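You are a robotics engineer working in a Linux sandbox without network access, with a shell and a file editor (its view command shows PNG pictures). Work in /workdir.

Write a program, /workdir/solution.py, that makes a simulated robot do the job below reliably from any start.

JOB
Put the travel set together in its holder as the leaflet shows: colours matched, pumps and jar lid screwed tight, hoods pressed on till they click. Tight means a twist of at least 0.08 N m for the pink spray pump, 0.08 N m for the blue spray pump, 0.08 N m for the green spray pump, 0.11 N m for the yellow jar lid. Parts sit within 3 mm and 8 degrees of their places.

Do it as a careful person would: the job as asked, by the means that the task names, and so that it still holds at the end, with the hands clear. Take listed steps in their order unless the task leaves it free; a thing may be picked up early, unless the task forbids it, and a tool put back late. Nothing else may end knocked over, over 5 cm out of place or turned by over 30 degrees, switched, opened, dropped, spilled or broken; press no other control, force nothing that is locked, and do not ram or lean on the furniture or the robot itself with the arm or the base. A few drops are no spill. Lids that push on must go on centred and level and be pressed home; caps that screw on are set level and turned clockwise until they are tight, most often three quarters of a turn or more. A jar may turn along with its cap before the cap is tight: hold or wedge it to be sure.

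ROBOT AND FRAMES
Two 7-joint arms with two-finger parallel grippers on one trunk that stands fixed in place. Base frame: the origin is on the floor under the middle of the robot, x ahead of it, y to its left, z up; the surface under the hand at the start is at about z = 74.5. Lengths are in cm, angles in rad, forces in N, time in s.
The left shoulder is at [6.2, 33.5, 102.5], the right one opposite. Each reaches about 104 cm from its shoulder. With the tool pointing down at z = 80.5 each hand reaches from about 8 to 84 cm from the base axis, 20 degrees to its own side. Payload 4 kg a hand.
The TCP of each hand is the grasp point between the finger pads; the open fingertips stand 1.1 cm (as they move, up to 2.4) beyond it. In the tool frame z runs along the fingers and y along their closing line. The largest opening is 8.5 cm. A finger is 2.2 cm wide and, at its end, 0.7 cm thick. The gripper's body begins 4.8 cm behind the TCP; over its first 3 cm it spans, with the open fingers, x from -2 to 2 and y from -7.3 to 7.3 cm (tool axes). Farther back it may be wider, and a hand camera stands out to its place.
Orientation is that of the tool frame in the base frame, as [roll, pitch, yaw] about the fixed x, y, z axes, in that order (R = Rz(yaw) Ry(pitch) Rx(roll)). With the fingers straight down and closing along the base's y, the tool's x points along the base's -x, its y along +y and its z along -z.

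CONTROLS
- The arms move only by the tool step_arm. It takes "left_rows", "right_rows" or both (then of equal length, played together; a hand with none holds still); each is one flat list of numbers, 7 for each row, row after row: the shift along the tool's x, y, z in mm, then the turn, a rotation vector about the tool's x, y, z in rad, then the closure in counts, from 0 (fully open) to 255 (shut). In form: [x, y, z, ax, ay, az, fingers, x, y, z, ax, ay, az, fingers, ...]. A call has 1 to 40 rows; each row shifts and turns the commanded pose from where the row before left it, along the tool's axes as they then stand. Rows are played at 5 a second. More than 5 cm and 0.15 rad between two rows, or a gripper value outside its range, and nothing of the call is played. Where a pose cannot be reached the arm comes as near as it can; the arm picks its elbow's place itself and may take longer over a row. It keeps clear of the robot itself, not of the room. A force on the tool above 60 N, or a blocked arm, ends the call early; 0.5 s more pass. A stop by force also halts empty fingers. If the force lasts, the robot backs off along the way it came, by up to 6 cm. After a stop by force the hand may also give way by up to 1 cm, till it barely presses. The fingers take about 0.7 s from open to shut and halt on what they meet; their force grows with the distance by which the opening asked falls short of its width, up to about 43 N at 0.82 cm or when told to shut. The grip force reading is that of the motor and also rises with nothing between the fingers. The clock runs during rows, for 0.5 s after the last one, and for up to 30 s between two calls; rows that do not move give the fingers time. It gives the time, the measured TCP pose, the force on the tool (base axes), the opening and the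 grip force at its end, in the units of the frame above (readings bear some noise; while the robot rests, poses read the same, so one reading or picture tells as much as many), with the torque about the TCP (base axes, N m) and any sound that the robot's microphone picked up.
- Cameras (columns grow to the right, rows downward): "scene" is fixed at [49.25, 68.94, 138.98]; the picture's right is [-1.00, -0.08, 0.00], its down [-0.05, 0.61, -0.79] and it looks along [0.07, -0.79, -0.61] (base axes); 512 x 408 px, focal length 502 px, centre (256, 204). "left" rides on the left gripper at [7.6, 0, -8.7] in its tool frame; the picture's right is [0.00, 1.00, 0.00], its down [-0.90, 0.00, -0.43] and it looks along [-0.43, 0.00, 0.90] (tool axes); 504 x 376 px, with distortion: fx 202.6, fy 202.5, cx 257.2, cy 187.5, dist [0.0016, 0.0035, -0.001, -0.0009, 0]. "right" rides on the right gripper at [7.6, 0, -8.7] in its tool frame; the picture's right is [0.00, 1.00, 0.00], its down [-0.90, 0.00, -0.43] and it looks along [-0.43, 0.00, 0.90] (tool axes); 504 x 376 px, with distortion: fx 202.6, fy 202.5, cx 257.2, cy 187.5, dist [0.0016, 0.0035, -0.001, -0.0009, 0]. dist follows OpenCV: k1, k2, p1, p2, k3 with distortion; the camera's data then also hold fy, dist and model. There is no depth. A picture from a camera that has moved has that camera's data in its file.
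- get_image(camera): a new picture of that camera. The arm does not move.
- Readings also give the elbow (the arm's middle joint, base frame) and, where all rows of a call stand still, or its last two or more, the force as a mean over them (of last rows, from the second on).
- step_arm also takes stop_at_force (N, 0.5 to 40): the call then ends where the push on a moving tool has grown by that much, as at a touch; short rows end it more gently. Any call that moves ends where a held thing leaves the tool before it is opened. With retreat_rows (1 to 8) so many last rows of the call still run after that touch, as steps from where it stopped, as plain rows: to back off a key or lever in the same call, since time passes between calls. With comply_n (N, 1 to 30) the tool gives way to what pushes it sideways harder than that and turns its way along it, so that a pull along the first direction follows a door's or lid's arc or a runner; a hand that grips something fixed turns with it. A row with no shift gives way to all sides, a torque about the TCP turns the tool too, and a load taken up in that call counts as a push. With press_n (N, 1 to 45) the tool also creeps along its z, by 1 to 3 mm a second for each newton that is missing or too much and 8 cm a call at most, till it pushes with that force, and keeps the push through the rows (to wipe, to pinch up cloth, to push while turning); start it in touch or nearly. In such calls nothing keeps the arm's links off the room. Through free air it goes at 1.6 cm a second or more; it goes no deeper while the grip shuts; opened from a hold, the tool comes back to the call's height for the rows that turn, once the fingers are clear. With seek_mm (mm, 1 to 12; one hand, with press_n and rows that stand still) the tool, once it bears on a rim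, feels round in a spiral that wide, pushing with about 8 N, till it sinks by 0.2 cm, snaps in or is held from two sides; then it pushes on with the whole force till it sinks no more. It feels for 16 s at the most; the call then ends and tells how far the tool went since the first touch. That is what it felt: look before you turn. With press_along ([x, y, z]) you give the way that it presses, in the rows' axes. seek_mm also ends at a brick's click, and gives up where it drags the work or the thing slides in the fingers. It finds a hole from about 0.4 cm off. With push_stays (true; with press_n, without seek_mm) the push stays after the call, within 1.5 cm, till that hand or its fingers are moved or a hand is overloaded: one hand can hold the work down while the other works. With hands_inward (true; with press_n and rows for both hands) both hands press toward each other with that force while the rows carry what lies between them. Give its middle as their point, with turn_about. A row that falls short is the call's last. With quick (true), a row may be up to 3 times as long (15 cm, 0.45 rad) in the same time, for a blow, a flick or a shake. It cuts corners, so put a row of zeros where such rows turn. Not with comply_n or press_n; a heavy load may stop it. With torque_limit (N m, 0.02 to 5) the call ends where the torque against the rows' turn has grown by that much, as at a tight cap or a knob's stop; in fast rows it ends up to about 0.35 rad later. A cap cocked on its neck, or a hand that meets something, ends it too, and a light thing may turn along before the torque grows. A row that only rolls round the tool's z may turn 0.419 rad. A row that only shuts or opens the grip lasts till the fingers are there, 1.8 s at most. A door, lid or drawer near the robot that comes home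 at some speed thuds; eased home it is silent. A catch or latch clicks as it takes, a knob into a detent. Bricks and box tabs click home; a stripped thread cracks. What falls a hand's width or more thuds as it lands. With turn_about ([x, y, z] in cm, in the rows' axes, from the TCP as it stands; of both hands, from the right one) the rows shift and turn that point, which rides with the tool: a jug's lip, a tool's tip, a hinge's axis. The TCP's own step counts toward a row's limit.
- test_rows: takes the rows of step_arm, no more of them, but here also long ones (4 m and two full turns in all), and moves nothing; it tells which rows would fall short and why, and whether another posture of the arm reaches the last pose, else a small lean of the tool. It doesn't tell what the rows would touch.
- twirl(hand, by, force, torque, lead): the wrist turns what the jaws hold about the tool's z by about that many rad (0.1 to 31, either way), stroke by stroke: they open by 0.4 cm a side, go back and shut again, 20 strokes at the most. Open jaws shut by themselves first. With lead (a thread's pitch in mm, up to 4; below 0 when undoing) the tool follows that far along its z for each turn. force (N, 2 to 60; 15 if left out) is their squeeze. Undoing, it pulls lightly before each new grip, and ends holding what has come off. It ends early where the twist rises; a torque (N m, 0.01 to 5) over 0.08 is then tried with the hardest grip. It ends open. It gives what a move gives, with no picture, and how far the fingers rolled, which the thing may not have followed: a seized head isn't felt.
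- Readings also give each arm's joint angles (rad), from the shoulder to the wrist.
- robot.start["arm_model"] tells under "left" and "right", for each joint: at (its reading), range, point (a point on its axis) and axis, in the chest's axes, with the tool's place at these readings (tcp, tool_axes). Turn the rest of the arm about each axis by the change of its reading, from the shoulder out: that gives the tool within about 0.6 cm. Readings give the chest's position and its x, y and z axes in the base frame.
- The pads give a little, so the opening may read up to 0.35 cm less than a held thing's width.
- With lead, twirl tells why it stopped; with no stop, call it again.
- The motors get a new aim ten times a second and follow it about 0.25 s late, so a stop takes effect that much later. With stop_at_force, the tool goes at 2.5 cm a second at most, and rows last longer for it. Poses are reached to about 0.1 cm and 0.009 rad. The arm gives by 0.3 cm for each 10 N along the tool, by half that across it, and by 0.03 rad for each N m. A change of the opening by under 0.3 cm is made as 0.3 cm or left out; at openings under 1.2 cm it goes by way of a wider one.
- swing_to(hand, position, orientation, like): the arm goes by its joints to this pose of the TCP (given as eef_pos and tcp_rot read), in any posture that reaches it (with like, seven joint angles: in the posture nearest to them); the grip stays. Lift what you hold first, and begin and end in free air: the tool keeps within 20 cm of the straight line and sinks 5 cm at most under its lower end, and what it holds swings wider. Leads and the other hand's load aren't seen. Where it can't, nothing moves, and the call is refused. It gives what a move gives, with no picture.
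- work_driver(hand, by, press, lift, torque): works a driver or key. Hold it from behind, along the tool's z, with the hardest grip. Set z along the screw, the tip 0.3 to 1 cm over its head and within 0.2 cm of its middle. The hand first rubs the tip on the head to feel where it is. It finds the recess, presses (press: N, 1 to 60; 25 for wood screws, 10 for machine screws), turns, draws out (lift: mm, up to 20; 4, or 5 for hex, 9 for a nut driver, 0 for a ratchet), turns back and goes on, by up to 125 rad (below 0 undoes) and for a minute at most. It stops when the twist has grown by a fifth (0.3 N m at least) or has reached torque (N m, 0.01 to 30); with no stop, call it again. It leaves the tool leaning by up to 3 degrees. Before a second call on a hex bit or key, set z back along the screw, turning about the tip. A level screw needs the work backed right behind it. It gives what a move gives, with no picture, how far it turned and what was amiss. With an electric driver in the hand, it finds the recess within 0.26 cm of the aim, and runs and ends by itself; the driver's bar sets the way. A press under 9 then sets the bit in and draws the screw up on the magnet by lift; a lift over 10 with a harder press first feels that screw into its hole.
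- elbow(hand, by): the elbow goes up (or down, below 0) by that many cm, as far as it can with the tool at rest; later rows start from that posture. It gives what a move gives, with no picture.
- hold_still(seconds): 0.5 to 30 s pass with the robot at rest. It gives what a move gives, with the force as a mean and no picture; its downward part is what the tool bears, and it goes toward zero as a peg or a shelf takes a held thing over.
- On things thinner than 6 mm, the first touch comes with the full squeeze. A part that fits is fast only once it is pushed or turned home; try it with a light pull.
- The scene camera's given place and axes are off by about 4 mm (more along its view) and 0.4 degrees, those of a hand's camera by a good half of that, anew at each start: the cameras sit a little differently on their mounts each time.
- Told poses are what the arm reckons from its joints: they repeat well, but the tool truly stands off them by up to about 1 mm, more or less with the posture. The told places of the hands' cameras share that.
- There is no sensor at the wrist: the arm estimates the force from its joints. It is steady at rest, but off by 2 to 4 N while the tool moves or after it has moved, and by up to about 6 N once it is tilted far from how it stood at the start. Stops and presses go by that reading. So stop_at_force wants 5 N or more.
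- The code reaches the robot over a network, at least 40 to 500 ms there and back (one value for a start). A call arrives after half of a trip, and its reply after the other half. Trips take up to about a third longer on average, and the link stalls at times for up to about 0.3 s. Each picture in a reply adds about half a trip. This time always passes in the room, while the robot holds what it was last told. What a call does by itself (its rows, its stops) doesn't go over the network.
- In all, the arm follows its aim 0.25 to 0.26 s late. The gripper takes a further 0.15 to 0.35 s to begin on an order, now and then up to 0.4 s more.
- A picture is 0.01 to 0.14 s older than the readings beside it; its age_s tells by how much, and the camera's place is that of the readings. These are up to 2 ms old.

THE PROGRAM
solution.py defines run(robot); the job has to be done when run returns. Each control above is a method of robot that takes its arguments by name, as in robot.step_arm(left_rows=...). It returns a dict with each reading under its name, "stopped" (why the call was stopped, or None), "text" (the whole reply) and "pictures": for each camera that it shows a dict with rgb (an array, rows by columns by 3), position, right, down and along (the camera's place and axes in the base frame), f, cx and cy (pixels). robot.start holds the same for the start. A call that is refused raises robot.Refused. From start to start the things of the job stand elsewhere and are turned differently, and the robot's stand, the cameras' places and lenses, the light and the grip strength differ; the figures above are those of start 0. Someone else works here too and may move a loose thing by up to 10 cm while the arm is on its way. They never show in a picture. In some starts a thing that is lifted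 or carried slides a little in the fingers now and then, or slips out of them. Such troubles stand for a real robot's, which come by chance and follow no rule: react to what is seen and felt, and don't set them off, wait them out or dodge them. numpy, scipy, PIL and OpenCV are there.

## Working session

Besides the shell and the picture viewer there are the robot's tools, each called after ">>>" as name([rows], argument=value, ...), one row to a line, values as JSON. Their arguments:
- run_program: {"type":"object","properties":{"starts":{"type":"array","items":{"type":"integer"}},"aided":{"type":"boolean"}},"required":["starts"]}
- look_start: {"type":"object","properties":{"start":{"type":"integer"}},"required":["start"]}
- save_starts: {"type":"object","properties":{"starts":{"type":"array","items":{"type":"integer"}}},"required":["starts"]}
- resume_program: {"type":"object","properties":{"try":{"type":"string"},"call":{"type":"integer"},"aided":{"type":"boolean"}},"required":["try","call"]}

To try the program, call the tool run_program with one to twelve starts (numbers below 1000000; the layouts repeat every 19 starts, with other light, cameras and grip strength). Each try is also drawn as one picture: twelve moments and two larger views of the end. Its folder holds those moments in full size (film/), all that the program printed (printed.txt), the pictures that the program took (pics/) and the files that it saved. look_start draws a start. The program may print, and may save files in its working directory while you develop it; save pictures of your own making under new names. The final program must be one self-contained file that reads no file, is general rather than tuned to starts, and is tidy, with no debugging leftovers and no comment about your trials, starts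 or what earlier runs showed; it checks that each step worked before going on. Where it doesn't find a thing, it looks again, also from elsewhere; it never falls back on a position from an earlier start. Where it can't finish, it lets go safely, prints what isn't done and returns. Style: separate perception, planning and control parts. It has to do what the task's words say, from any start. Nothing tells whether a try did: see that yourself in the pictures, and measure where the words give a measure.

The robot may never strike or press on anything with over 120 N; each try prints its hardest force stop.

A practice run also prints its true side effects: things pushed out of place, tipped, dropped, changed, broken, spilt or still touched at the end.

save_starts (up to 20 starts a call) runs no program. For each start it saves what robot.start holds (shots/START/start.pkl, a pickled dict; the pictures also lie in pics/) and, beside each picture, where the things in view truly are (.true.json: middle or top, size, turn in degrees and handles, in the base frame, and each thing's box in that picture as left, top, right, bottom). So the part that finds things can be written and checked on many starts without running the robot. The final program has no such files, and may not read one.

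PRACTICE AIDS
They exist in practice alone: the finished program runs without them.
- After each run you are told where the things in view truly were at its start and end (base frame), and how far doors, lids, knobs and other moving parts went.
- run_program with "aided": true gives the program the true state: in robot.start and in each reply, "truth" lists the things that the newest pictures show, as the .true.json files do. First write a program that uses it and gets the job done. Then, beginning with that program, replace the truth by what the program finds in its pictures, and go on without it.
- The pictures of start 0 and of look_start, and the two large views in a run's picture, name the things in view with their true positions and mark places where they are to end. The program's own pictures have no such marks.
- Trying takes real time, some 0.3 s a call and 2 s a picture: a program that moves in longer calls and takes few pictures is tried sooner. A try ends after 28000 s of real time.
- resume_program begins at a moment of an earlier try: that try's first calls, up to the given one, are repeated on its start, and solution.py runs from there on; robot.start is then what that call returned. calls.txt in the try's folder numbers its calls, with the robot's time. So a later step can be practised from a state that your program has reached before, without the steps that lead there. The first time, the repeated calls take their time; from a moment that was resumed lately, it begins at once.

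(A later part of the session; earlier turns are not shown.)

```bash
cd /workdir; cat src/e1_hand.py src/e2_moves.py
```

```text
# ======================================================================== control: one arm

class Setback(Exception):
    """A step did not go as planned. The job is taken up again from what the cameras show."""


class Hand:
    """An arm with its gripper and its camera. Both hands share one dict of the latest readings."""

    OPEN = 8.5
    MOST_ROWS = 40
    CALM, BRISK = (4.5, 0.14), (10.0, 0.32)

    def __init__(self, robot, side, readings):
        self.robot, self.side, self.readings = robot, side, readings
        chest = Pose(np.array(readings["chest axes"]).T, readings["chest position"])
        self.kinematics = Kinematics(readings["arm_model"][side], chest)
        self.camera, self.opening, self.parked = Camera(), self.OPEN, False
        self.load = self.grip = self.load_seen_from = None
        self.sounds = ""

    def reading(self, name):
        return self.readings[f"{self.side}_{name}"]

    @property
    def pose(self):
        return Pose(Rotation.from_euler("xyz", self.reading("tcp_rot")).as_matrix(), self.reading("eef_pos"))

    @property
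    def joints(self):
        return np.array(self.reading("joint angles"))

    @property
    def gap(self):
        return self.reading("finger_gap")

    @property
    def outline(self):
        return outline_with(self.load, self.grip.held) if self.load else HAND_OUTLINE

    def call(self, control, **arguments):
        try:
            reply = getattr(self.robot, control)(**arguments)
        except self.robot.Refused as refusal:
            raise Setback(f"{control} was refused: {refusal}") from refusal
        self.readings.update(reply)
        self.sounds += str(reply.get("heard") or "")
        if self.load and self.gap < 0.3 * self.grip.width:
            self.lose_load()
        return reply

    def lose_load(self):
        part, self.load = self.load, None
        part.last_seen = np.append(self.pose.p[:2], TABLE_HEIGHT + 1.5)
        raise Setback(f"the {part.name} slipped out of the fingers")

    def look(self):
        picture = self.call("get_image", camera=self.side)["pictures"][self.side]
        return View(picture, self.camera, self.pose, self.gap)

    def rows(self, poses):
        """The rows that take the tool through these poses, as the argument for this hand."""
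        closure = int(np.clip(round((self.OPEN - self.opening) * 255 / self.OPEN), 0, 255))
        steps = [last.inverse() @ pose for last, pose in zip([self.pose] + poses, poses)]
        return {f"{self.side}_rows": [float(value) for step in steps
                                      for value in (*step.p * 10, *rotvec(step.R), closure)]}

    def play(self, poses, **options):
        """Takes the tool through closely spaced poses. Tells whether it got through without a stop."""
        for first in range(0, len(poses), self.MOST_ROWS):
            if self.call("step_arm", **self.rows(poses[first:first + self.MOST_ROWS]), **options)["stopped"]:
                return False
        return True

    def can_follow(self, path):
        poses = paced([self.pose] + path, *self.BRISK)
        return (len(poses) <= self.MOST_ROWS
                and f"{self.side} hand would fall short" not in self.call("test_rows", **self.rows(poses)))

    def follow(self, *legs, brisk=False):
        """Goes along paths through free air, halting for a moment at the end of each."""
        poses = [self.pose]
        for leg in legs:
            steps = paced(poses[-1:] + leg, *(self.BRISK if brisk else self.CALM))
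            if len(steps) > 1 or poses[-1].gap_to(leg[-1])[0] > 0.01 or leg is legs[-1]:
                poses += steps + steps[-1:]
        through = self.play(poses[1:], quick=brisk)
        if through and not self.is_at(poses[-1], 1.2, 0.08) and self.is_at(poses[-1], 3.0, 0.14):
            through = self.play(poses[-1:] * 2)
        if not through or not self.is_at(poses[-1], 1.2, 0.08):
            raise Setback(f"the {self.side} hand did not get where it was sent")

    def is_at(self, pose, distance, angle):
        return np.all(np.less(self.pose.gap_to(pose), (distance, angle)))

    def settle(self, pose):
        """A short move that ends as exactly at a pose as the readings tell."""
        for _ in range(3):
            if not self.is_at(pose, 0.03, 0.004):
                self.follow([pose])

    def swing(self, pose):
        """Goes to a pose by the joints, in the posture that the planner has in mind."""
        joints = self.kinematics.solve(pose)[0]
        if joints is None:
            raise Setback(f"the {self.side} hand cannot reach there")
        self.call("swing_to", hand=self.side, position=pose.p.tolist(), like=joints.tolist(),
                  orientation=Rotation.from_matrix(pose.R).as_euler("xyz").tolist())

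    def touch(self, goal, force, stride=0.2, expected=np.inf):
        """Feels its way down to a pose and tells whether something stopped it.

        The force reading is rough, so a stop counts only at an expected height or twice at the same one.
        """
        for _ in range(8):
            if self.play(paced([self.pose, goal], stride, 0.05), stop_at_force=force):
                return False
            if abs(self.pose.p[2] - expected) < 0.12:
                break
            expected = self.pose.p[2]
        return True

    def approach(self, goal):
        """Goes to a pose close to things, and no farther than to an unexpected touch."""
        if self.touch(goal, 9.0, 0.5) and not self.is_at(goal, 0.2, 0.05):
            raise Setback(f"the {self.side} hand met something on its way")
        if not self.is_at(goal, 0.4, 0.05):
            raise Setback(f"the {self.side} hand did not get where it was sent")

    def open(self, opening):
        self.load, self.opening = None, opening
        self.play([self.pose])

    def shut_on(self, width):
        """Shuts the fingers hard and makes sure that they hold something of this width."""
        opening = self.opening
        self.open(0.0)
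        if not max(width - 0.4, 0.3 * width) < self.gap < width + 0.3:
            found = self.gap
            self.open(opening)
            raise Setback(f"the fingers shut to {found:.1f} cm instead of {width:.1f} cm")

    def press(self, force, rows):
        self.play([self.pose] * rows, press_n=force)

    def twist(self, angle, force, torque):
        """Turns clockwise while pressing. Tells how far it got and whether the torque stopped it."""
        start = self.pose
        through = self.play(paced([start, start.rolled(angle)], 1.0, 0.09), press_n=force, torque_limit=torque)
        return rotvec(start.R.T @ self.pose.R)[2], not through
# ======================================================================== control: handling things

TOUCH_FORCE = 6.0
TWIST_FORCE = 13.0
SNUG_TORQUE, PROOF_TORQUE = 0.25, 0.42
SNAP_FORCES = (15.0, 25.0, 35.0, 45.0)
# Along the pads, where a part may have slid, and across them.
FEELING_SPOTS = np.array([(0, 0)] + [(way * along, way * across) for along, across in (
    (0.17, 0), (0, 0.17), (0.34, 0), (0.22, 0.2), (0.22, -0.2), (0.52, 0), (0.7, 0)) for way in (1, -1)])


class Handler:
    """Carries out planned moves with one hand at a time, checking each by sight and touch."""

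    def __init__(self, robot, scene):
        readings = dict(robot.start)
        self.scene, self.hands = scene, [Hand(robot, side, readings) for side in ("left", "right")]

    def travel(self, hand, tool):
        """Takes the tool straight up and then across, to a pose or as near above it as is safe."""
        outline, brisk = hand.outline, hand.load is None
        start, goal = (cruising(self.scene, pose, outline) for pose in (hand.pose, tool))
        for route in routes(self.scene, hand.kinematics, hand.joints, start, goal, outline):
            if hand.can_follow(route):
                return hand.follow([start], route, brisk=brisk)
        high = [pose.shifted(Z * max(self.scene.table + 33 - pose.p[2], 0)) for pose in (start, goal)]
        hand.follow([start], [hand.kinematics.drawn_in(high[0], 35, 70)], brisk=brisk)
        hand.swing(hand.kinematics.drawn_in(high[1], 35, 70))
        hand.follow([goal], brisk=brisk)

    def park(self, hand):
        if not hand.parked:
            self.travel(hand, parking_pose(hand.kinematics.outward))
            hand.parked = True

    def go(self, hand, tool):
        """Travels with one hand after the other one has made way."""
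        for other in self.hands:
            if other is not hand:
                self.park(other)
        hand.parked = False
        self.travel(hand, tool)

    def past_load(self, hand, view):
        return view.without(hand.load.model.shape, view.tool @ hand.grip.held) if hand.load else view

    def views_from(self, hand, tools):
        """Views from those of the tool poses that the hand gets to."""
        views, load = [], hand.load
        if not load:
            hand.opening = hand.OPEN
        for tool in tools:
            try:
                self.go(hand, tool)
                views.append(self.past_load(hand, hand.look()))
            except Setback:
                if hand.load is not load:
                    raise
        return views

    def sight(self, thing, views):
        """The correction for a pose near a thing, from the hand's latest views of it."""
        drift = self.scene.drift(thing, views)
        if drift is None:
            self.scene.put(thing, None)
            raise Setback(f"the {thing.name} is no longer where it was")
        return drift

    def pick(self, part, transfer):
        hand, width = transfer.hand, transfer.grip.width
        hand.opening = transfer.opening
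        self.go(hand, stood_off(transfer.tool))
        views = [hand.look()]
        hand.approach(stood_off(self.sight(part, views) @ transfer.tool))
        views.append(hand.look())
        drift = self.sight(part, views)
        pose, tool = drift @ part.pose, drift @ transfer.tool
        hand.settle(stood_off(tool))
        try:
            hand.approach(tool)
            hand.shut_on(width)
        except Setback:
            self.withdraw(hand)
            raise
        hand.load, hand.load_seen_from = part, hand.pose
        hand.grip = Grip(centred(part, hand.pose.inverse() @ pose, width), width)
        self.scene.put(part, None)
        self.withdraw(hand)
        self.check_load(hand, hand.look())

    def withdraw(self, hand):
        """Leaves the things the way that the hand came in."""
        knee = stood_off(hand.pose)
        hand.follow([hand.pose.toward(knee, 0.25)], [knee, cruising(self.scene, knee, hand.outline)])

    def check_load(self, hand, view):
        """Updates how the load lies in the fingers. Tells whether it has slid."""
        held = self.scene.slid_pose(hand.load, hand.grip.held, view, hand.load_seen_from)
        hand.load_seen_from = view.tool
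        if held is not None:
            hand.grip = Grip(centred(hand.load, held, hand.grip.width), hand.grip.width)
        return held is not None

    def bring_over(self, hand, planner, pose, seating):
        """Takes the load above a place, anew if it slides on the way. Returns its pose there and a view."""
        for _ in range(4):
            variant = planner.best_pose(hand, hand.grip, pose, seating)[1]
            if variant is None:
                break
            self.go(hand, variant @ hand.grip.held.inverse())
            view = hand.look()
            if not self.check_load(hand, view):
                return variant, self.past_load(hand, view)
        raise Setback(f"the {hand.load.name} cannot be put there as it is held")

    def insert(self, hand, planner):
        """Sets the load into its pocket or onto its base and lets go."""
        scene, part = self.scene, hand.load
        base = scene.base_of(part)
        place, view = self.bring_over(hand, planner, scene.goal(part), True)
        clearance = base.pose.p[2] + base.model.shape.high[2] + 0.7 - place.p[2] - part.model.shape.low[2]
        hand.approach((self.sight(scene.holder, [view]) @ place @ hand.grip.held.inverse()).shifted(Z * clearance))
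        near = hand.look()
        self.check_load(hand, near)
        tool = self.sight(scene.holder, [view, self.past_load(hand, near)]) @ place @ hand.grip.held.inverse()
        hand.sounds = ""
        self.feel_in(hand, tool, clearance, FITS[part.kind].slack)
        self.let_go(hand)
        scene.seat(part, place)
        self.withdraw(hand)

    def feel_in(self, hand, tool, clearance, slack):
        """Lowers the load to a pose, trying spots around it as long as it lands on a rim."""
        across = unit(tool.R[:, 1] * (1, 1, 0))
        pattern = FEELING_SPOTS @ [np.cross(across, Z), across]
        spots, rim = pattern, np.inf
        hand.settle(tool.shifted(Z * clearance))
        while hand.touch(tool.shifted(spots[0] - 0.7 * Z), TOUCH_FORCE, expected=rim):
            height = hand.pose.p[2]
            if height < tool.p[2] + slack:
                return
            if height < rim - 2.0 < np.inf:
                spots = spots[0] + 0.6 * pattern
            spots, rim = spots[1:], height if height < rim - 2.0 else max(rim, height)
            if not len(spots):
                break
            hand.follow([hand.pose.shifted(Z * (rim + 0.3 - height))],
                        [tool.shifted(spots[0] + Z * (rim + 0.3 - tool.p[2]))])
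        raise Setback(f"the {hand.load.name} did not go in")

    def let_go(self, hand):
        hand.open(hand.grip.width + RELEASE_MARGIN)

    def set_down(self, hand, planner, rest):
        """Puts the load down at a free spot."""
        place, _ = self.bring_over(hand, planner, rest, False)
        hand.approach((place @ hand.grip.held.inverse()).shifted(2.5 * Z))
        self.lower(hand, 3.7)

    def lower(self, hand, depth):
        """Lets the load down till it touches, and leaves it there."""
        hand.touch(hand.pose.shifted(-Z * depth), TOUCH_FORCE)
        part, pose = hand.load, hand.pose @ hand.grip.held
        self.let_go(hand)
        self.scene.put(part, pose)
        self.withdraw(hand)

    def hover(self, thing, hand, tool, opening, clearance):
        """Brings the empty hand to just above a pose at a thing. Returns that pose as now seen."""
        hand.opening = opening
        self.go(hand, tool)
        tool = self.sight(thing, [hand.look()]) @ tool
        hand.approach(tool.shifted(Z * clearance))
        hand.settle(tool.shifted(Z * clearance))
        return tool

    def drag(self, part, hand, tool, shift):
        """Rolls or slides a part a short way under the shut fingertips."""
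        tool = self.hover(part, hand, tool, 0.0, 0.9)
        if hand.touch(tool.shifted(-Z), TOUCH_FORCE):
            pressing = hand.pose.shifted(-0.12 * Z)
            hand.play(paced([hand.pose, pressing, pressing.shifted(shift)], 0.15, 0.05))
            self.scene.put(part, part.pose.shifted(shift / 2))
        self.withdraw(hand)

    def screw(self, cap, hand, tool, angle, ease_first):
        """Turns a cap till it proves tight twice in a row, or more often if that comes before its thread's end."""
        width, thread = cap.model.shape.width, 2 * np.pi * FITS[cap.kind].turns
        tool = self.hover(self.scene.holder, hand, tool, width + RELEASE_MARGIN, 2.0)
        total = proofs = 0
        try:
            hand.approach(tool)
            for _ in range(2 * ease_first):
                self.stroke(hand, width, tool.rolled(angle), -angle)
            while proofs < (2 if total > thread + 0.2 else 4):
                if total > 1.7 * thread:
                    raise Setback(f"the {cap.name} does not get tight")
                turned, tight = self.stroke(hand, width, tool, angle)
                total, proofs = total + max(turned, 0.1), (proofs + 1) * tight
        finally:
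            self.withdraw(hand)

    def stroke(self, hand, width, start, angle):
        """Takes a cap anew and turns it, pressing so that the holder stays. Tells how far, and whether it is tight.

        The torque reading is rough, so a rise counts only if it holds up when the cap is turned a bit farther.
        """
        if not hand.is_at(start, 0.5, 0.1):
            hand.follow([hand.pose.shifted(Z)], [hand.pose.toward(start, 0.5).shifted(Z), start.shifted(Z)], brisk=True)
        hand.settle(start)
        hand.shut_on(width)
        hand.press(TWIST_FORCE, 3)
        turned, tight = hand.twist(angle, TWIST_FORCE, SNUG_TORQUE)
        if angle > 0 and (tight or hand.reading("torque")[2] > SNUG_TORQUE):
            farther, stopped = hand.twist(PROOF_TURN, TWIST_FORCE, PROOF_TORQUE)
            turned, tight = turned + farther, stopped or hand.reading("torque")[2] > SNUG_TORQUE
        hand.open(width + RELEASE_MARGIN)
        return turned, tight

    def press(self, hand, tool):
        """Presses a hood down ever harder. Tells whether it clicked."""
        tool = self.hover(self.scene.holder, hand, tool, 0.0, 0.9)
        if hand.touch(tool.shifted(-Z), TOUCH_FORCE):
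            for force in SNAP_FORCES:
                if not self.heard_click():
                    hand.press(force, 6)
        self.withdraw(hand)
        return self.heard_click()

    def heard_click(self):
        return any(sound in hand.sounds for hand in self.hands for sound in ("snap", "click"))
```

```bash
cd /workdir; cat src/f_job.py
```

```text
# ======================================================================== the job

MOST_ATTEMPTS = 8


class Job:
    """Puts the set together part by part, in the leaflet's order."""

    def __init__(self, robot):
        self.scene = Scene()
        self.handler = Handler(robot, self.scene)
        self.hands = self.handler.hands
        self.surveys = 0

    def planner(self, part, spread):
        return Planner(self.scene, self.hands, part, spread)

    def survey(self, hands):
        """Views of the whole table, each time from other places."""
        offset = self.scene.random.uniform(-4, 4, 3) * (1, 1, 0.5) * (self.surveys > 0)
        self.surveys += 1
        return [view for hand in hands
                for view in self.handler.views_from(hand, survey_poses(hand.kinematics.outward, offset))]

    def look_around(self, hand, thing, point, count, distance):
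        return self.handler.views_from(hand, viewpoints(self.scene, hand, thing, point, count, distance))

    def hand_for(self, point, leeway):
        """The hand that holds something, else the one at work unless the point is too far over to the other's side."""
        return max(self.hands, key=lambda hand: hand.kinematics.outward * point[1] / 2
                   + leeway * (not hand.parked) + 1000 * bool(hand.load))

    def take_stock(self):
        """Finds all things, and tunes the cameras on the holder."""
        scene, views = self.scene, []
        for hand in sorted(self.hands, key=lambda hand: -hand.kinematics.outward * hand.pose.p[1]):
            self.handler.park(hand)
        while scene.holder.pose is None:
            if self.surveys == 3:
                raise Setback("the holder is nowhere to be seen")
            views = self.survey(self.hands)
            scene.find_holder(views)
        scene.find_fixtures(views)
        middle = scene.holder.pose.apply(Z * HOLDER_TOP)
        close = [view for hand in self.hands[::-1] for view in self.look_around(hand, scene.holder, middle, 4, 3)]
        if scene.drift(scene.holder, close) is not None:
            scene.calibrate(close + views)
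        scene.find(scene.parts, views)
        scene.assume_leaflet()

    def inspect_set(self, part):
        """Looks at the holder where a part belongs, and farther afield if the holder is gone."""
        scene = self.scene
        for attempt in range(5):
            known = scene.holder.pose is not None
            point = (scene.holder.pose.apply((POCKETS[part.paint], 0, 4)) if known else scene.holder.last_seen)
            hand = self.hand_for(point, 14)
            if known or attempt < 2:
                views = self.look_around(hand, scene.holder, point, 3, 7 if known else 10)
            else:
                views = self.survey([hand] if hand.load else self.hands)
            scene.track_set(views)
            if known and scene.holder.pose is not None:
                scene.check_seated(part, views)
                return
        raise Setback("the holder is nowhere to be seen")

    def locate(self, part):
        """Looks at a loose part from close by, and farther afield if it is not where it was."""
        scene = self.scene
        for attempt in range(5):
            if part.pose is None and (attempt >= 2 or part.last_seen is None):
                scene.find(scene.parts, self.survey(self.hands))
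                if part.pose is None and (attempt >= 2 or part.last_seen is None):
                    break
            point, known = part.last_seen, part.pose is not None
            hand = self.hand_for(0.7 * point + 0.3 * scene.goal(part).p, 3)
            views = self.look_around(hand, part, point, 3, 6 if known else 10)
            scene.review(views)
            if part.pose is not None and np.linalg.norm(part.centre - point) < 4 and scene.pinpoint(part, views):
                return
        raise Setback(f"the {part.name} is nowhere to be seen")

    def bring(self, part, spread):
        """Takes a loose part to its place: out of a tight spot first, and by way of a free one to change the grip."""
        for _ in range(4):
            self.locate(part)
            if self.scene.in_place(part, part.pose):
                return self.scene.seat(part, part.pose)
            planner = self.planner(part, spread)
            if transfer := planner.plan():
                self.handler.pick(part, transfer)
                if transfer.rest is None:
                    return self.deliver(transfer.hand, part, spread)
                self.handler.set_down(transfer.hand, self.planner(part, spread), transfer.rest)
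            elif nudge := planner.nudge():
                self.handler.drag(part, *nudge)
            else:
                break
        raise Setback(f"no grip takes the {part.name} to its place")

    def deliver(self, hand, part, spread):
        """Seats the part in the hand, after a fresh look at the holder if that turns out to have moved."""
        try:
            self.handler.insert(hand, self.planner(part, spread))
        except Setback:
            if self.scene.holder.pose is not None or not hand.load:
                raise
            self.inspect_set(part)
            self.handler.insert(hand, self.planner(part, spread))

    def fasten(self, part, spread, again):
        if part.is_square or part.kind == "hood" and self.handler.heard_click():
            return True
        planner = self.planner(part, spread)
        plan = planner.pressing() if part.kind == "hood" else planner.stroke()
        if plan is None:
            raise Setback(f"no hand gets at the {part.name}")
        if part.kind == "hood":
            return self.handler.press(*plan)
        self.handler.screw(part, *plan, ease_first=again)
        return True

    def advance(self, part, spread):
        """Does what is left to do for one part and checks it."""
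        scene, fit = self.scene, FITS[part.kind]
        for hand in self.hands:
            hand.sounds = ""
        again = part.seat is not None
        if not again:
            self.bring(part, spread)
        part.fastened = self.fasten(part, spread, again)
        if part.fastened:
            scene.seat(part, Pose(part.pose.R, scene.goal(part).p + Z * (fit.home_at - fit.set_at)))
        self.inspect_set(part)

    def empty_hands(self):
        """Puts down whatever is still held: as planned for a change of grip, or else just as it hangs."""
        for hand in self.hands:
            if hand.load:
                planner = self.planner(hand.load, 0.0)
                rests = list(planner.resting_poses()) + list(planner.hanging_poses(hand.pose @ hand.grip.held))
                rest = next((rest for rest in rests if planner.best_pose(hand, hand.grip, rest)[0] < 15), None)
                if rest:
                    self.handler.set_down(hand, planner, rest)
                else:
                    self.handler.lower(hand, hand.pose.p[2] - self.scene.table)

    def is_due(self, part):
        base = self.scene.base_of(part)
        return not part.fastened and (base.fastened or not base.is_part)

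    def assemble(self):
        self.take_stock()
        attempts, steps, troubled = dict.fromkeys(self.scene.parts, 0), list(FITS), False
        while due := [part for part in attempts if self.is_due(part) and attempts[part] < MOST_ATTEMPTS]:
            part = min(due, key=lambda part: (steps.index(part.kind), attempts[part]))
            attempts[part] += 1
            try:
                if troubled or self.scene.holder.pose is None:
                    self.empty_hands()
                    self.inspect_set(part)
                troubled = False
                if self.is_due(part):
                    self.advance(part, 0.6 * (attempts[part] - 1))
            except Setback as setback:
                troubled = True
                print(f"{part.name}: {setback}")

    def clear_away(self):
        self.empty_hands()
        for hand in self.hands:
            hand.opening = hand.OPEN
            self.handler.park(hand)


def run(robot):
    job = Job(robot)
    for stage in (job.assemble, job.clear_away):
        try:
            stage()
        except Setback as setback:
            print(setback)
    undone = [part.name for part in job.scene.parts if not part.fastened]
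    print(f"Not done: {', '.join(undone)}." if undone else "The travel set is complete.")
```

```bash
cd /workdir; cat src/c1_view.py src/c2_fit.py
```

```text
# ======================================================================== perception: pictures

OPPONENT = np.array([[1, -1, 0] / np.sqrt(2), [1, 1, -2] / np.sqrt(6)], np.float32)
HUES = [(WOOD, 50, 80, 0.15), (YELLOW, 71, 95, 0.33), (YELLOW, 67, 95, 0.46),
        (PINK, -25, 41, 0.14), (GREEN, 103, 192, 0.13), (TEAL, 195, 226, 0.2),
        (BLUE, 226, 260, 0.17)]
TINTS = np.zeros((TEAL + 1, 3))
TINTS[PINK:] = [heading(hue)[:2] @ OPPONENT for hue in np.radians([5, 240, 170, 78, 65, 212])]


def white_balanced(rgb):
    """The picture with the most common near-grey made neutral."""
    pixels = rgb[::4, ::4].reshape(-1, 3) + 1.0
    pixels = pixels[(pixels.mean(1) > 60) & (pixels.max(1) < 250)]
    tints, grey = np.log(pixels / pixels.mean(1, keepdims=True)), np.zeros(3)
    for radius in (0.2, 0.12, 0.08, 0.05):
        near = np.linalg.norm(tints - grey, axis=1) < radius
        if near.sum() > 100:
            grey = np.median(tints[near], axis=0)
    return np.clip(rgb / np.exp(grey), 0, 255).astype(np.uint8)


def classify(rgb):
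    """The paint of each pixel, by hue and saturation."""
    smooth = cv2.GaussianBlur(rgb.astype(np.float32), (0, 0), 0.7)
    light = smooth.mean(2)
    chroma = smooth @ OPPONENT.T / (light[..., None] + 3)
    hue = np.degrees(np.arctan2(chroma[..., 1], chroma[..., 0]))
    saturation = np.linalg.norm(chroma, axis=2)
    paints = np.where(light < 30, BLACK, WHITE).astype(np.uint8)
    for paint, first, last, least in HUES:
        paints[((hue - first) % 360 < last - first) & (saturation > least)
               & (saturation * light > 6)] = paint
    return paints


class Camera:
    """A hand's camera. The correction takes its told pose to its true one."""

    def __init__(self):
        self.correction = Pose()


class View:
    """An undistorted picture with its camera, and the hand that took it."""

    def __init__(self, picture, camera, tool, gap):
        self.camera, self.tool = camera, tool
        self.told = Pose(np.column_stack([picture[k] for k in ("right", "down", "along")]),
                         picture["position"])
        self.lens = np.array([[picture["f"], 0, picture["cx"]],
                              [0, picture.get("fy", picture["f"]), picture["cy"]], [0, 0, 1]])
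        rgb = cv2.undistort(picture["rgb"], self.lens, np.array(picture.get("dist", [0.0] * 5)))
        self.rgb = white_balanced(rgb)
        self.paints = classify(self.rgb)
        self.size = np.array(self.paints.shape[::-1])
        self.paints[:3], self.paints[-3:], self.paints[:, :3], self.paints[:, -3:] = (NOTHING,) * 4
        self.paints = self.without(hand_shape(gap, fingers_only=True), tool).paints

    def without(self, shape, pose):
        """The view with what this body covers left out."""
        coarse = self.size // 4
        _, paints = cast([(shape, pose)], self.pose.p, self.rays(pixel_grid((0, 0), coarse) * 4 + 1.5))
        hidden = (paints != NOTHING).reshape(coarse[::-1]).astype(np.uint8) * 255
        hidden = cv2.resize(hidden, tuple(self.size), interpolation=cv2.INTER_LINEAR) > 64
        view = copy.copy(self)
        view.paints = self.paints * (cv2.dilate(hidden.astype(np.uint8), np.ones((5, 5))) == 0)
        return view

    def from_tool(self):
        """The same view in the frame of the tool that took it."""
        view = copy.copy(self)
        view.told, view.tool = self.tool.inverse() @ self.told, Pose()
        return view

    @property
    def pose(self):
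        return self.told @ self.camera.correction

    def project(self, points):
        seen = self.pose.local(points) @ self.lens.T
        return seen[..., :2] / np.maximum(seen[..., 2:], 1e-3)

    def rays(self, pixels):
        plane = (pixels - self.lens[:2, 2]) / np.diag(self.lens)[:2]
        return unit(np.concatenate([plane, np.ones_like(plane[..., :1])], -1)) @ self.pose.R.T

    def paints_at(self, pixels):
        column, row = np.moveaxis(np.clip(np.rint(pixels), 0, self.size - 1).astype(int), -1, 0)
        return self.paints[row, column]

    def sees(self, points):
        return self.paints_at(self.project(points)) != NOTHING

    def scale_at(self, point):
        """Pixels per cm."""
        return self.lens[0, 0] / np.linalg.norm(point - self.pose.p)

    def standing_out(self, way, width):
        """By what factor (as a logarithm) pixels differ from what lies around a feature that wide."""
        blue = np.log(cv2.GaussianBlur(self.rgb[..., 2].astype(np.float32), (0, 0), 0.7) + 15)
        return cv2.morphologyEx(blue, way, np.ones((2 * int(width / 2) + 3,) * 2, np.uint8))

    def streaks(self, width):
        """How much each pixel looks like part of a thin white tube (0 to 1)."""
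        bright, dark = (self.standing_out(way, width) for way in (cv2.MORPH_TOPHAT, cv2.MORPH_BLACKHAT))
        return np.clip((bright + 0.7 * dark - 0.04) / 0.2, 0, 1) * (self.paints == WHITE)

    def hollows(self, width):
        """How much each pixel looks like part of a dark opening (-1 to 1)."""
        return np.clip((self.standing_out(cv2.MORPH_BLACKHAT, 1.2 * width) - 0.35) / 0.3, -1, 1)


def pixel_grid(corner, size):
    return np.stack(np.meshgrid(np.arange(size[0]), np.arange(size[1])), -1).reshape(-1, 2) + corner


def sample(image, pixels):
    """Bilinear lookup at a 2-D array of pixel positions."""
    return cv2.remap(image, pixels.astype(np.float32), None, cv2.INTER_LINEAR)


def cast(bodies, eye, rays):
    """Depth and paint of what each ray meets first among (shape, pose) pairs."""
    depths, paints = np.full(len(rays), np.inf), np.full(len(rays), NOTHING)
    for shape, pose in bodies:
        middle = pose.apply(shape.middle) - eye
        near = np.flatnonzero(middle @ middle - np.maximum(rays @ middle, 0) ** 2 < shape.radius ** 2)
        if len(near):
            depth, paint = shape.cast(pose.local(eye), rays[near] @ pose.R)
            nearer = depth < depths[near]
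            depths[near[nearer]], paints[near[nearer]] = depth[nearer], paint[nearer]
    return depths, paints
# ======================================================================== perception: model fitting

GRAZING = 0.25


class Model:
    """A shape with the sample points by which it is compared with pictures."""

    def __init__(self, shape, step=0.4):
        self.shape, self.step = shape, step
        self.edges = shape.edges(step * 0.75)
        self.patches = {paint: shape.surface(step, shape.paint == paint)
                        for paint in sorted(set(shape.paint)) if paint >= HOLE}
        self.colours = [paint for paint in self.patches if paint != HOLE]
        points, areas = map(np.vstack, zip(*(self.patches[paint] for paint in self.colours)))
        self.anchor = np.average(points, axis=0, weights=np.linalg.norm(areas, axis=1))
        slant = unit(np.array([0.5, 0.3, 1.0]))
        self.visible_area = sum(np.maximum(areas @ slant - GRAZING * np.linalg.norm(areas, axis=1), 0).sum()
                                for _, areas in self.patches.values())
        self.opening = 2 * shape.half[shape.paint == HOLE, 0].max(initial=0)
        self.tube = np.array([shape.centre[i] + Z * level for i in np.flatnonzero(shape.thin)
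                              for level in spread(shape.half[i, 2], step / 2)]).reshape(-1, 3)
        self.hull = np.vstack([self.edges[0][::3], self.tube - 0.1 * Z])
        self.outline = shape.skin(0.7 * step + 0.4)


class Evidence:
    """Rates many poses at once by how much of a model's colour the views show, in square cm."""

    def __init__(self, model, views, others, near, reach, floor=-np.inf):
        self.model, self.floor, self.layers = model, floor, []
        for view in views:
            maps = self.maps(view, others, near, reach)
            self.layers.append((view.pose, view.lens @ view.pose.R.T, maps))

    def maps(self, view, others, near, reach):
        covered = np.zeros(view.paints.shape, np.uint8)
        middle, span = view.project(near), reach * view.scale_at(near) * 1.5
        low, high = (np.clip(middle + way * span, 0, view.size).astype(int) // 2 for way in (-1, 1))
        if others and np.all(high > low):
            rays = view.rays(pixel_grid(low, high - low) * 2 + 0.5)
            depths, paints = cast(others, view.pose.p, rays)
            ahead = ((depths < np.linalg.norm(near - view.pose.p) - 0.5)
                     & (view.pose.p[2] + np.minimum(depths, 999) * rays[:, 2] > near[2] - 0.3))
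            taken = np.isin(paints, list(self.model.patches))
            patch = (ahead | taken).reshape((high - low)[::-1]).repeat(2, 0).repeat(2, 1)
            covered[2 * low[1]:2 * high[1], 2 * low[0]:2 * high[0]] = patch
        known = (view.paints != NOTHING) & (cv2.dilate(covered, np.ones((3, 3))) == 0)
        maps = {}
        for paint in self.model.colours:
            alike = (view.paints == BLACK) | ({paint, WOOD} == {YELLOW, WOOD}) & (view.paints == WOOD)
            maps[paint] = np.where(view.paints == paint, 1.0, np.where(alike, -0.3, -1.0))
        if self.model.opening:
            maps[HOLE] = view.hollows(self.model.opening * view.scale_at(near))
        if len(self.model.tube):
            maps[WHITE] = view.streaks(0.5 * view.scale_at(near))
        return {paint: cv2.GaussianBlur((value * known).astype(np.float32), (0, 0), 0.7)
                for paint, value in maps.items()}

    def __call__(self, turns, places):
        total = np.zeros(len(places))
        for camera, lens, maps in self.layers:
            eyes = np.einsum("nj,njk->nk", camera.p - places, turns)
            ranges = np.linalg.norm(eyes - self.model.anchor, axis=1, keepdims=True)
            matrices, origins = (lens @ turns).transpose(0, 2, 1), (places - camera.p) @ lens.T

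            def lookup(paint, points):
                seen = points @ matrices + origins[:, None]
                return sample(maps[paint], seen[..., :2] / np.maximum(seen[..., 2:], 1e-3))

            for paint, (points, areas) in self.model.patches.items():
                facing = (eyes @ areas.T - (points * areas).sum(1)) / ranges
                facing = np.maximum(facing - GRAZING * np.linalg.norm(areas, axis=1), 0)
                total += (facing * lookup(paint, points)).sum(1)
            if len(self.model.tube):
                total += 2.0 * lookup(WHITE, self.model.tube).mean(1)
        sunk = self.floor - 0.2 - (turns[:, 2] @ self.model.hull.T).min(1) - places[:, 2]
        return total / max(len(self.layers), 1) - 2 * np.maximum(sunk, 0)


def climb(evidence, turns, near, stride, swing, random):
    """Improves all the given orientations by random steps. Returns the best poses, best first."""
    anchor = evidence.model.anchor
    middles = near + random.normal(size=(len(turns), 3)) * stride * 0.5

    def rate(turns, middles):
        return evidence(turns, middles - turns @ anchor)

    scores = rate(turns, middles)
    for shrink in np.geomspace(1, 0.07, 48):
        size = shrink * random.uniform(0.2, 1, (len(turns), 1))
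        twist = random.normal(size=middles.shape) * swing * size * random.integers(0, 2, size.shape)
        new_turns = Rotation.from_rotvec(twist).as_matrix() @ turns
        new_middles = middles + random.normal(size=middles.shape) * stride * size
        new_scores = rate(new_turns, new_middles)
        better = new_scores > scores
        turns = np.where(better[:, None, None], new_turns, turns)
        middles = np.where(better[:, None], new_middles, middles)
        scores = np.maximum(scores, new_scores)
        order = np.argsort(-scores)[:max(40, round(len(scores) * 0.97))]
        turns, middles, scores = turns[order], middles[order], scores[order]
    return [Pose(turn, middle - turn @ anchor) for turn, middle in zip(turns, middles)]


class Outline:
    """The edges of a model that one view shows, each matched with an edge in the picture."""

    def __init__(self, model, pose, view, others, reach):
        self.view = view
        self.predict(model, pose, others)
        self.offsets, self.strengths = np.zeros((2, len(self.points)))
        if len(self.points):
            self.match(reach)

    def predict(self, model, pose, others):
        view, bodies = self.view, [(model.shape, pose)] + others
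        eye = view.pose.p
        upright = np.vstack([model.shape.flanks(pose.local(eye), model.step * 0.75), model.tube])
        points, tangents, faces = map(np.vstack, zip(model.edges, (upright, 0 * upright + Z, 0 * upright)))
        tube = np.arange(len(points)) >= len(points) - len(model.tube)
        open_to_view = np.abs((unit(pose.local(eye) - points) * faces).sum(1)) >= GRAZING * faces.sum(1)
        points, tangents = pose.apply(points), tangents @ pose.R.T
        pixels, rays = view.project(points), unit(points - eye)
        normals = unit(view.project(points + 0.02 * tangents) - pixels)[:, ::-1] * (1, -1)
        keep = open_to_view & (np.abs((rays * tangents).sum(1)) < 0.93)
        for side in (-2, 2):
            keep &= view.paints_at(pixels + side * normals) != NOTHING
        ranges = np.linalg.norm(points - eye, axis=1) - np.where(tube, 0.6, 0.08)
        keep[keep] = cast(bodies, eye, rays[keep])[0] > ranges[keep]
        points, pixels, normals, tube = points[keep], pixels[keep], normals[keep], tube[keep]
        before, after = (cast(bodies, eye, view.rays(pixels + side * normals))[1] for side in (-1.2, 1.2))
        own = np.isin(np.arange(TEAL + 1), list(model.patches))
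        flip = own[after] & (~own[before] | (after == HOLE))
        inner, outer = np.where(flip, after, before), np.where(flip, before, after)
        self.points, self.pixels, self.tube = points, pixels, tube
        self.normals = np.where(flip[:, None], -normals, normals)
        self.paints = np.where(own[inner] & (inner != outer) & ~tube, inner, WHITE)
        self.coloured = self.paints >= PINK

    def match(self, reach):
        steps = np.arange(-reach - 2, reach + 2.1, 0.5)
        lines = self.pixels[:, None] + steps[:, None] * self.normals[:, None]
        along = self.normals[:, None, ::-1] * (1, -1)
        profiles = np.mean([sample(self.view.rgb, lines + k * along) for k in (-1, 0, 1)], axis=0)
        light = profiles.mean((1, 2))[:, None] + 10
        slope = (profiles[:, 6:-2] - profiles[:, 2:-6]) / light[..., None]
        met, paints = self.view.paints_at(lines), self.paints[:, None]
        inside = (met == paints) | (paints == YELLOW) & (met == WOOD)
        leaves = (inside[:, :-8] | inside[:, 2:-6] | inside[:, 4:-4]) & (met[:, 8:] != paints)
        colour = np.maximum(-(slope * TINTS[paints]).sum(2), 0)
        plain = np.where(paints == HOLE, np.maximum(slope.mean(2), 0), np.abs(slope.mean(2)))
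        response = np.where(self.coloured[:, None], colour, plain)
        if self.tube.any():
            response[self.tube] = self.ridges(lines[self.tube, 4:-4], self.normals[self.tube])
        steps = steps[4:-4]
        peak = np.zeros(response.shape, bool)
        peak[:, 1:-1] = (response[:, 1:-1] >= response[:, :-2]) & (response[:, 1:-1] > response[:, 2:])
        merit = np.minimum(response, 0.3) * peak * (leaves | ~self.coloured[:, None])
        best = np.clip(np.argmax(merit * np.exp(-(steps / reach) ** 2), axis=1), 1, len(steps) - 2)
        rows = np.arange(len(best))
        left, middle, right = (response[rows, best + k] for k in (-1, 0, 1))
        fraction = np.clip((right - left) / np.maximum(4 * middle - 2 * left - 2 * right, 1e-6), -0.5, 0.5)
        self.offsets = steps[best] + 0.5 * fraction
        self.strengths = np.clip((merit[rows, best] - 0.02) / np.where(self.coloured, 0.05, 0.12), 0, 1)

    def ridges(self, lines, normals):
        """How much the picture along each line is brighter or darker than on both sides of it."""
        width = 1.2 + 0.22 * self.view.scale_at(self.points[self.tube].mean(0))
        along = normals[:, None, ::-1] * (1, -1)
        left, middle, right = (
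            np.log(np.mean([sample(self.view.rgb, lines + side * width * normals[:, None] + k * along)
                            for k in (-2, -1, 0, 1, 2)], axis=0)[..., 1:].mean(2) + 15) for side in (-1, 0, 1))
        contrast = middle - (left + right) / 2
        return np.maximum(np.maximum(contrast, -0.6 * contrast) - 0.3 * np.abs(left - right), 0)

    def support(self, tolerance=1.2):
        """How well each edge point is borne out by the picture (0 to 1)."""
        return self.strengths / (1 + (self.offsets / tolerance) ** 4)

    def equations(self, pivot, tolerance):
        """Weighted offsets and their derivatives by the thing's and by the camera's motion."""
        camera = self.view.pose
        seen = camera.local(self.points)
        across = self.normals * np.diag(self.view.lens)[:2] / seen[:, 2:]
        slope = np.column_stack([across, -(across * seen[:, :2]).sum(1) / seen[:, 2]])
        in_room = slope @ camera.R.T
        weights = np.sqrt(self.support(tolerance) * np.where((self.paints == WHITE) & ~self.tube, 0.3, 1.0))[:, None]
        return (weights[:, 0] * self.offsets,
                weights * np.hstack([np.cross(self.points - pivot, in_room), in_room]),
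                -weights * np.hstack([np.cross(seen, slope), slope]))


FREE = np.array([0.5, 0.5, 0.5, 1.0, 1.0, 1.0])
FLAT = np.array([1e-4, 1e-4, 0.5, 1.0, 1.0, 1e-3])
SEATED = np.array([0.1, 0.1, 0.1, 0.3, 0.3, 0.3])
NEARBY = np.array([0.004, 0.004, 0.04, 0.1, 0.1, 0.06])
SLIDING = np.array([0.003, 0.003, 0.003, 0.02, 0.05, 0.15])
SWINGING = np.array([0.01, 0.1, 0.01, 0.3, 0.05, 0.05])
MOUNT = np.array([0.005, 0.005, 0.005, 0.2, 0.2, 0.3])
PIXEL_DOUBT = 1.5


def refine(model, pose, views, others, doubt=FREE, frame=np.eye(3), calibrate=(),
           reaches=(5, 4, 3, 2.5, 2.5, 2)):
    """Moves a pose till the model's edges lie on those in the views.

    doubt is how far the pose may be off (three turns, three shifts, along the axes of frame).
    The cameras named in calibrate are corrected along with it.
    """
    start, axes = pose, np.kron(np.eye(2), frame.T)
    prior = np.diag(1 / np.concatenate([doubt] + [MOUNT] * len(calibrate)))
    prior[:6, :6] = prior[:6, :6] @ axes
    for reach in reaches:
        pivot = pose.apply(model.anchor)
        drift = [rotvec(pose.R @ start.R.T), pivot - start.apply(model.anchor)]
        drift += [part for c in calibrate for part in (rotvec(c.correction.R), c.correction.p)]
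        matrix, target = [prior * PIXEL_DOUBT], [-prior @ np.concatenate(drift) * PIXEL_DOUBT]
        for view in views:
            offsets, by_thing, by_camera = Outline(model, pose, view, others, reach).equations(pivot, reach / 2)
            matrix.append(np.hstack([by_thing] + [by_camera * (c is view.camera) for c in calibrate]))
            target.append(offsets)
        step = np.linalg.lstsq(np.vstack(matrix), np.concatenate(target), rcond=None)[0].reshape(-1, 2, 3)
        turn = rot(step[0, 0])
        pose = Pose(turn @ pose.R, pivot + step[0, 1] + turn @ (pose.p - pivot))
        for camera, (twist, shift) in zip(calibrate, step[1:]):
            camera.correction = camera.correction @ Pose(rot(twist), shift)
    return pose


def edge_support(model, pose, views, others):
    """The shares of coloured and of plain edge points that the views bear out, and the former's count."""
    outlines = [Outline(model, pose, view, others, 2.5) for view in views]
    support = np.concatenate([outline.support() for outline in outlines])
    coloured = np.concatenate([outline.coloured for outline in outlines])
    return (support[coloured].sum() / (coloured.sum() + 5),
            support[~coloured].sum() / ((~coloured).sum() + 5), int(coloured.sum()))


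def facing_points(points, normals, view, others):
    """Which surface points a view shows, and not too slantwise."""
    rays = points - view.pose.p
    seen = ((-unit(rays) * normals).sum(1) > 0.3) & view.sees(points)
    return seen & (cast(others, view.pose.p, unit(rays))[0] > np.linalg.norm(rays, axis=1) - 0.1)


def presence(model, pose, views, others):
    """How many pixels of its colours a thing should fill in the views, and the share that it does."""
    expected = matched = 0.0
    for view, paint in itertools.product(views, model.colours):
        points, areas = pose.apply(model.patches[paint][0]), model.patches[paint][1] @ pose.R.T
        seen = facing_points(points, unit(areas), view, others + [(model.shape, pose)])
        pixels = (unit(view.pose.p - points) * areas).sum(1) * seen * view.scale_at(pose.p) ** 2
        met = view.paints_at(view.project(points))
        expected += pixels[met != BLACK].sum()
        matched += pixels[(met == paint) | (paint == YELLOW) & (met == WOOD) & (model.opening > 0)].sum()
    return expected, matched / max(expected, 1.0)


def end_brightness(model, pose, views, others, top):
    """How bright one end of a cap looks beside the rest of it; None if no view shows that end."""
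    points, areas = model.patches[model.colours[0]]
    on_end = (areas[:, 2] * (1 if top else -1) > 0) & (np.hypot(*points[:, :2].T) < 0.85 * model.shape.high[0])
    points, normals, ratios = pose.apply(points), unit(areas) @ pose.R.T, []
    for view in views:
        seen = facing_points(points, normals, view, others)
        if (seen & on_end).sum() > 0.4 * on_end.sum():
            light = sample(view.rgb, view.project(points)[None])[0].mean(1)
            ratios.append(np.percentile(light[seen & on_end], 15) / np.percentile(light[seen], 75))
    return float(np.mean(ratios)) if ratios else None
```

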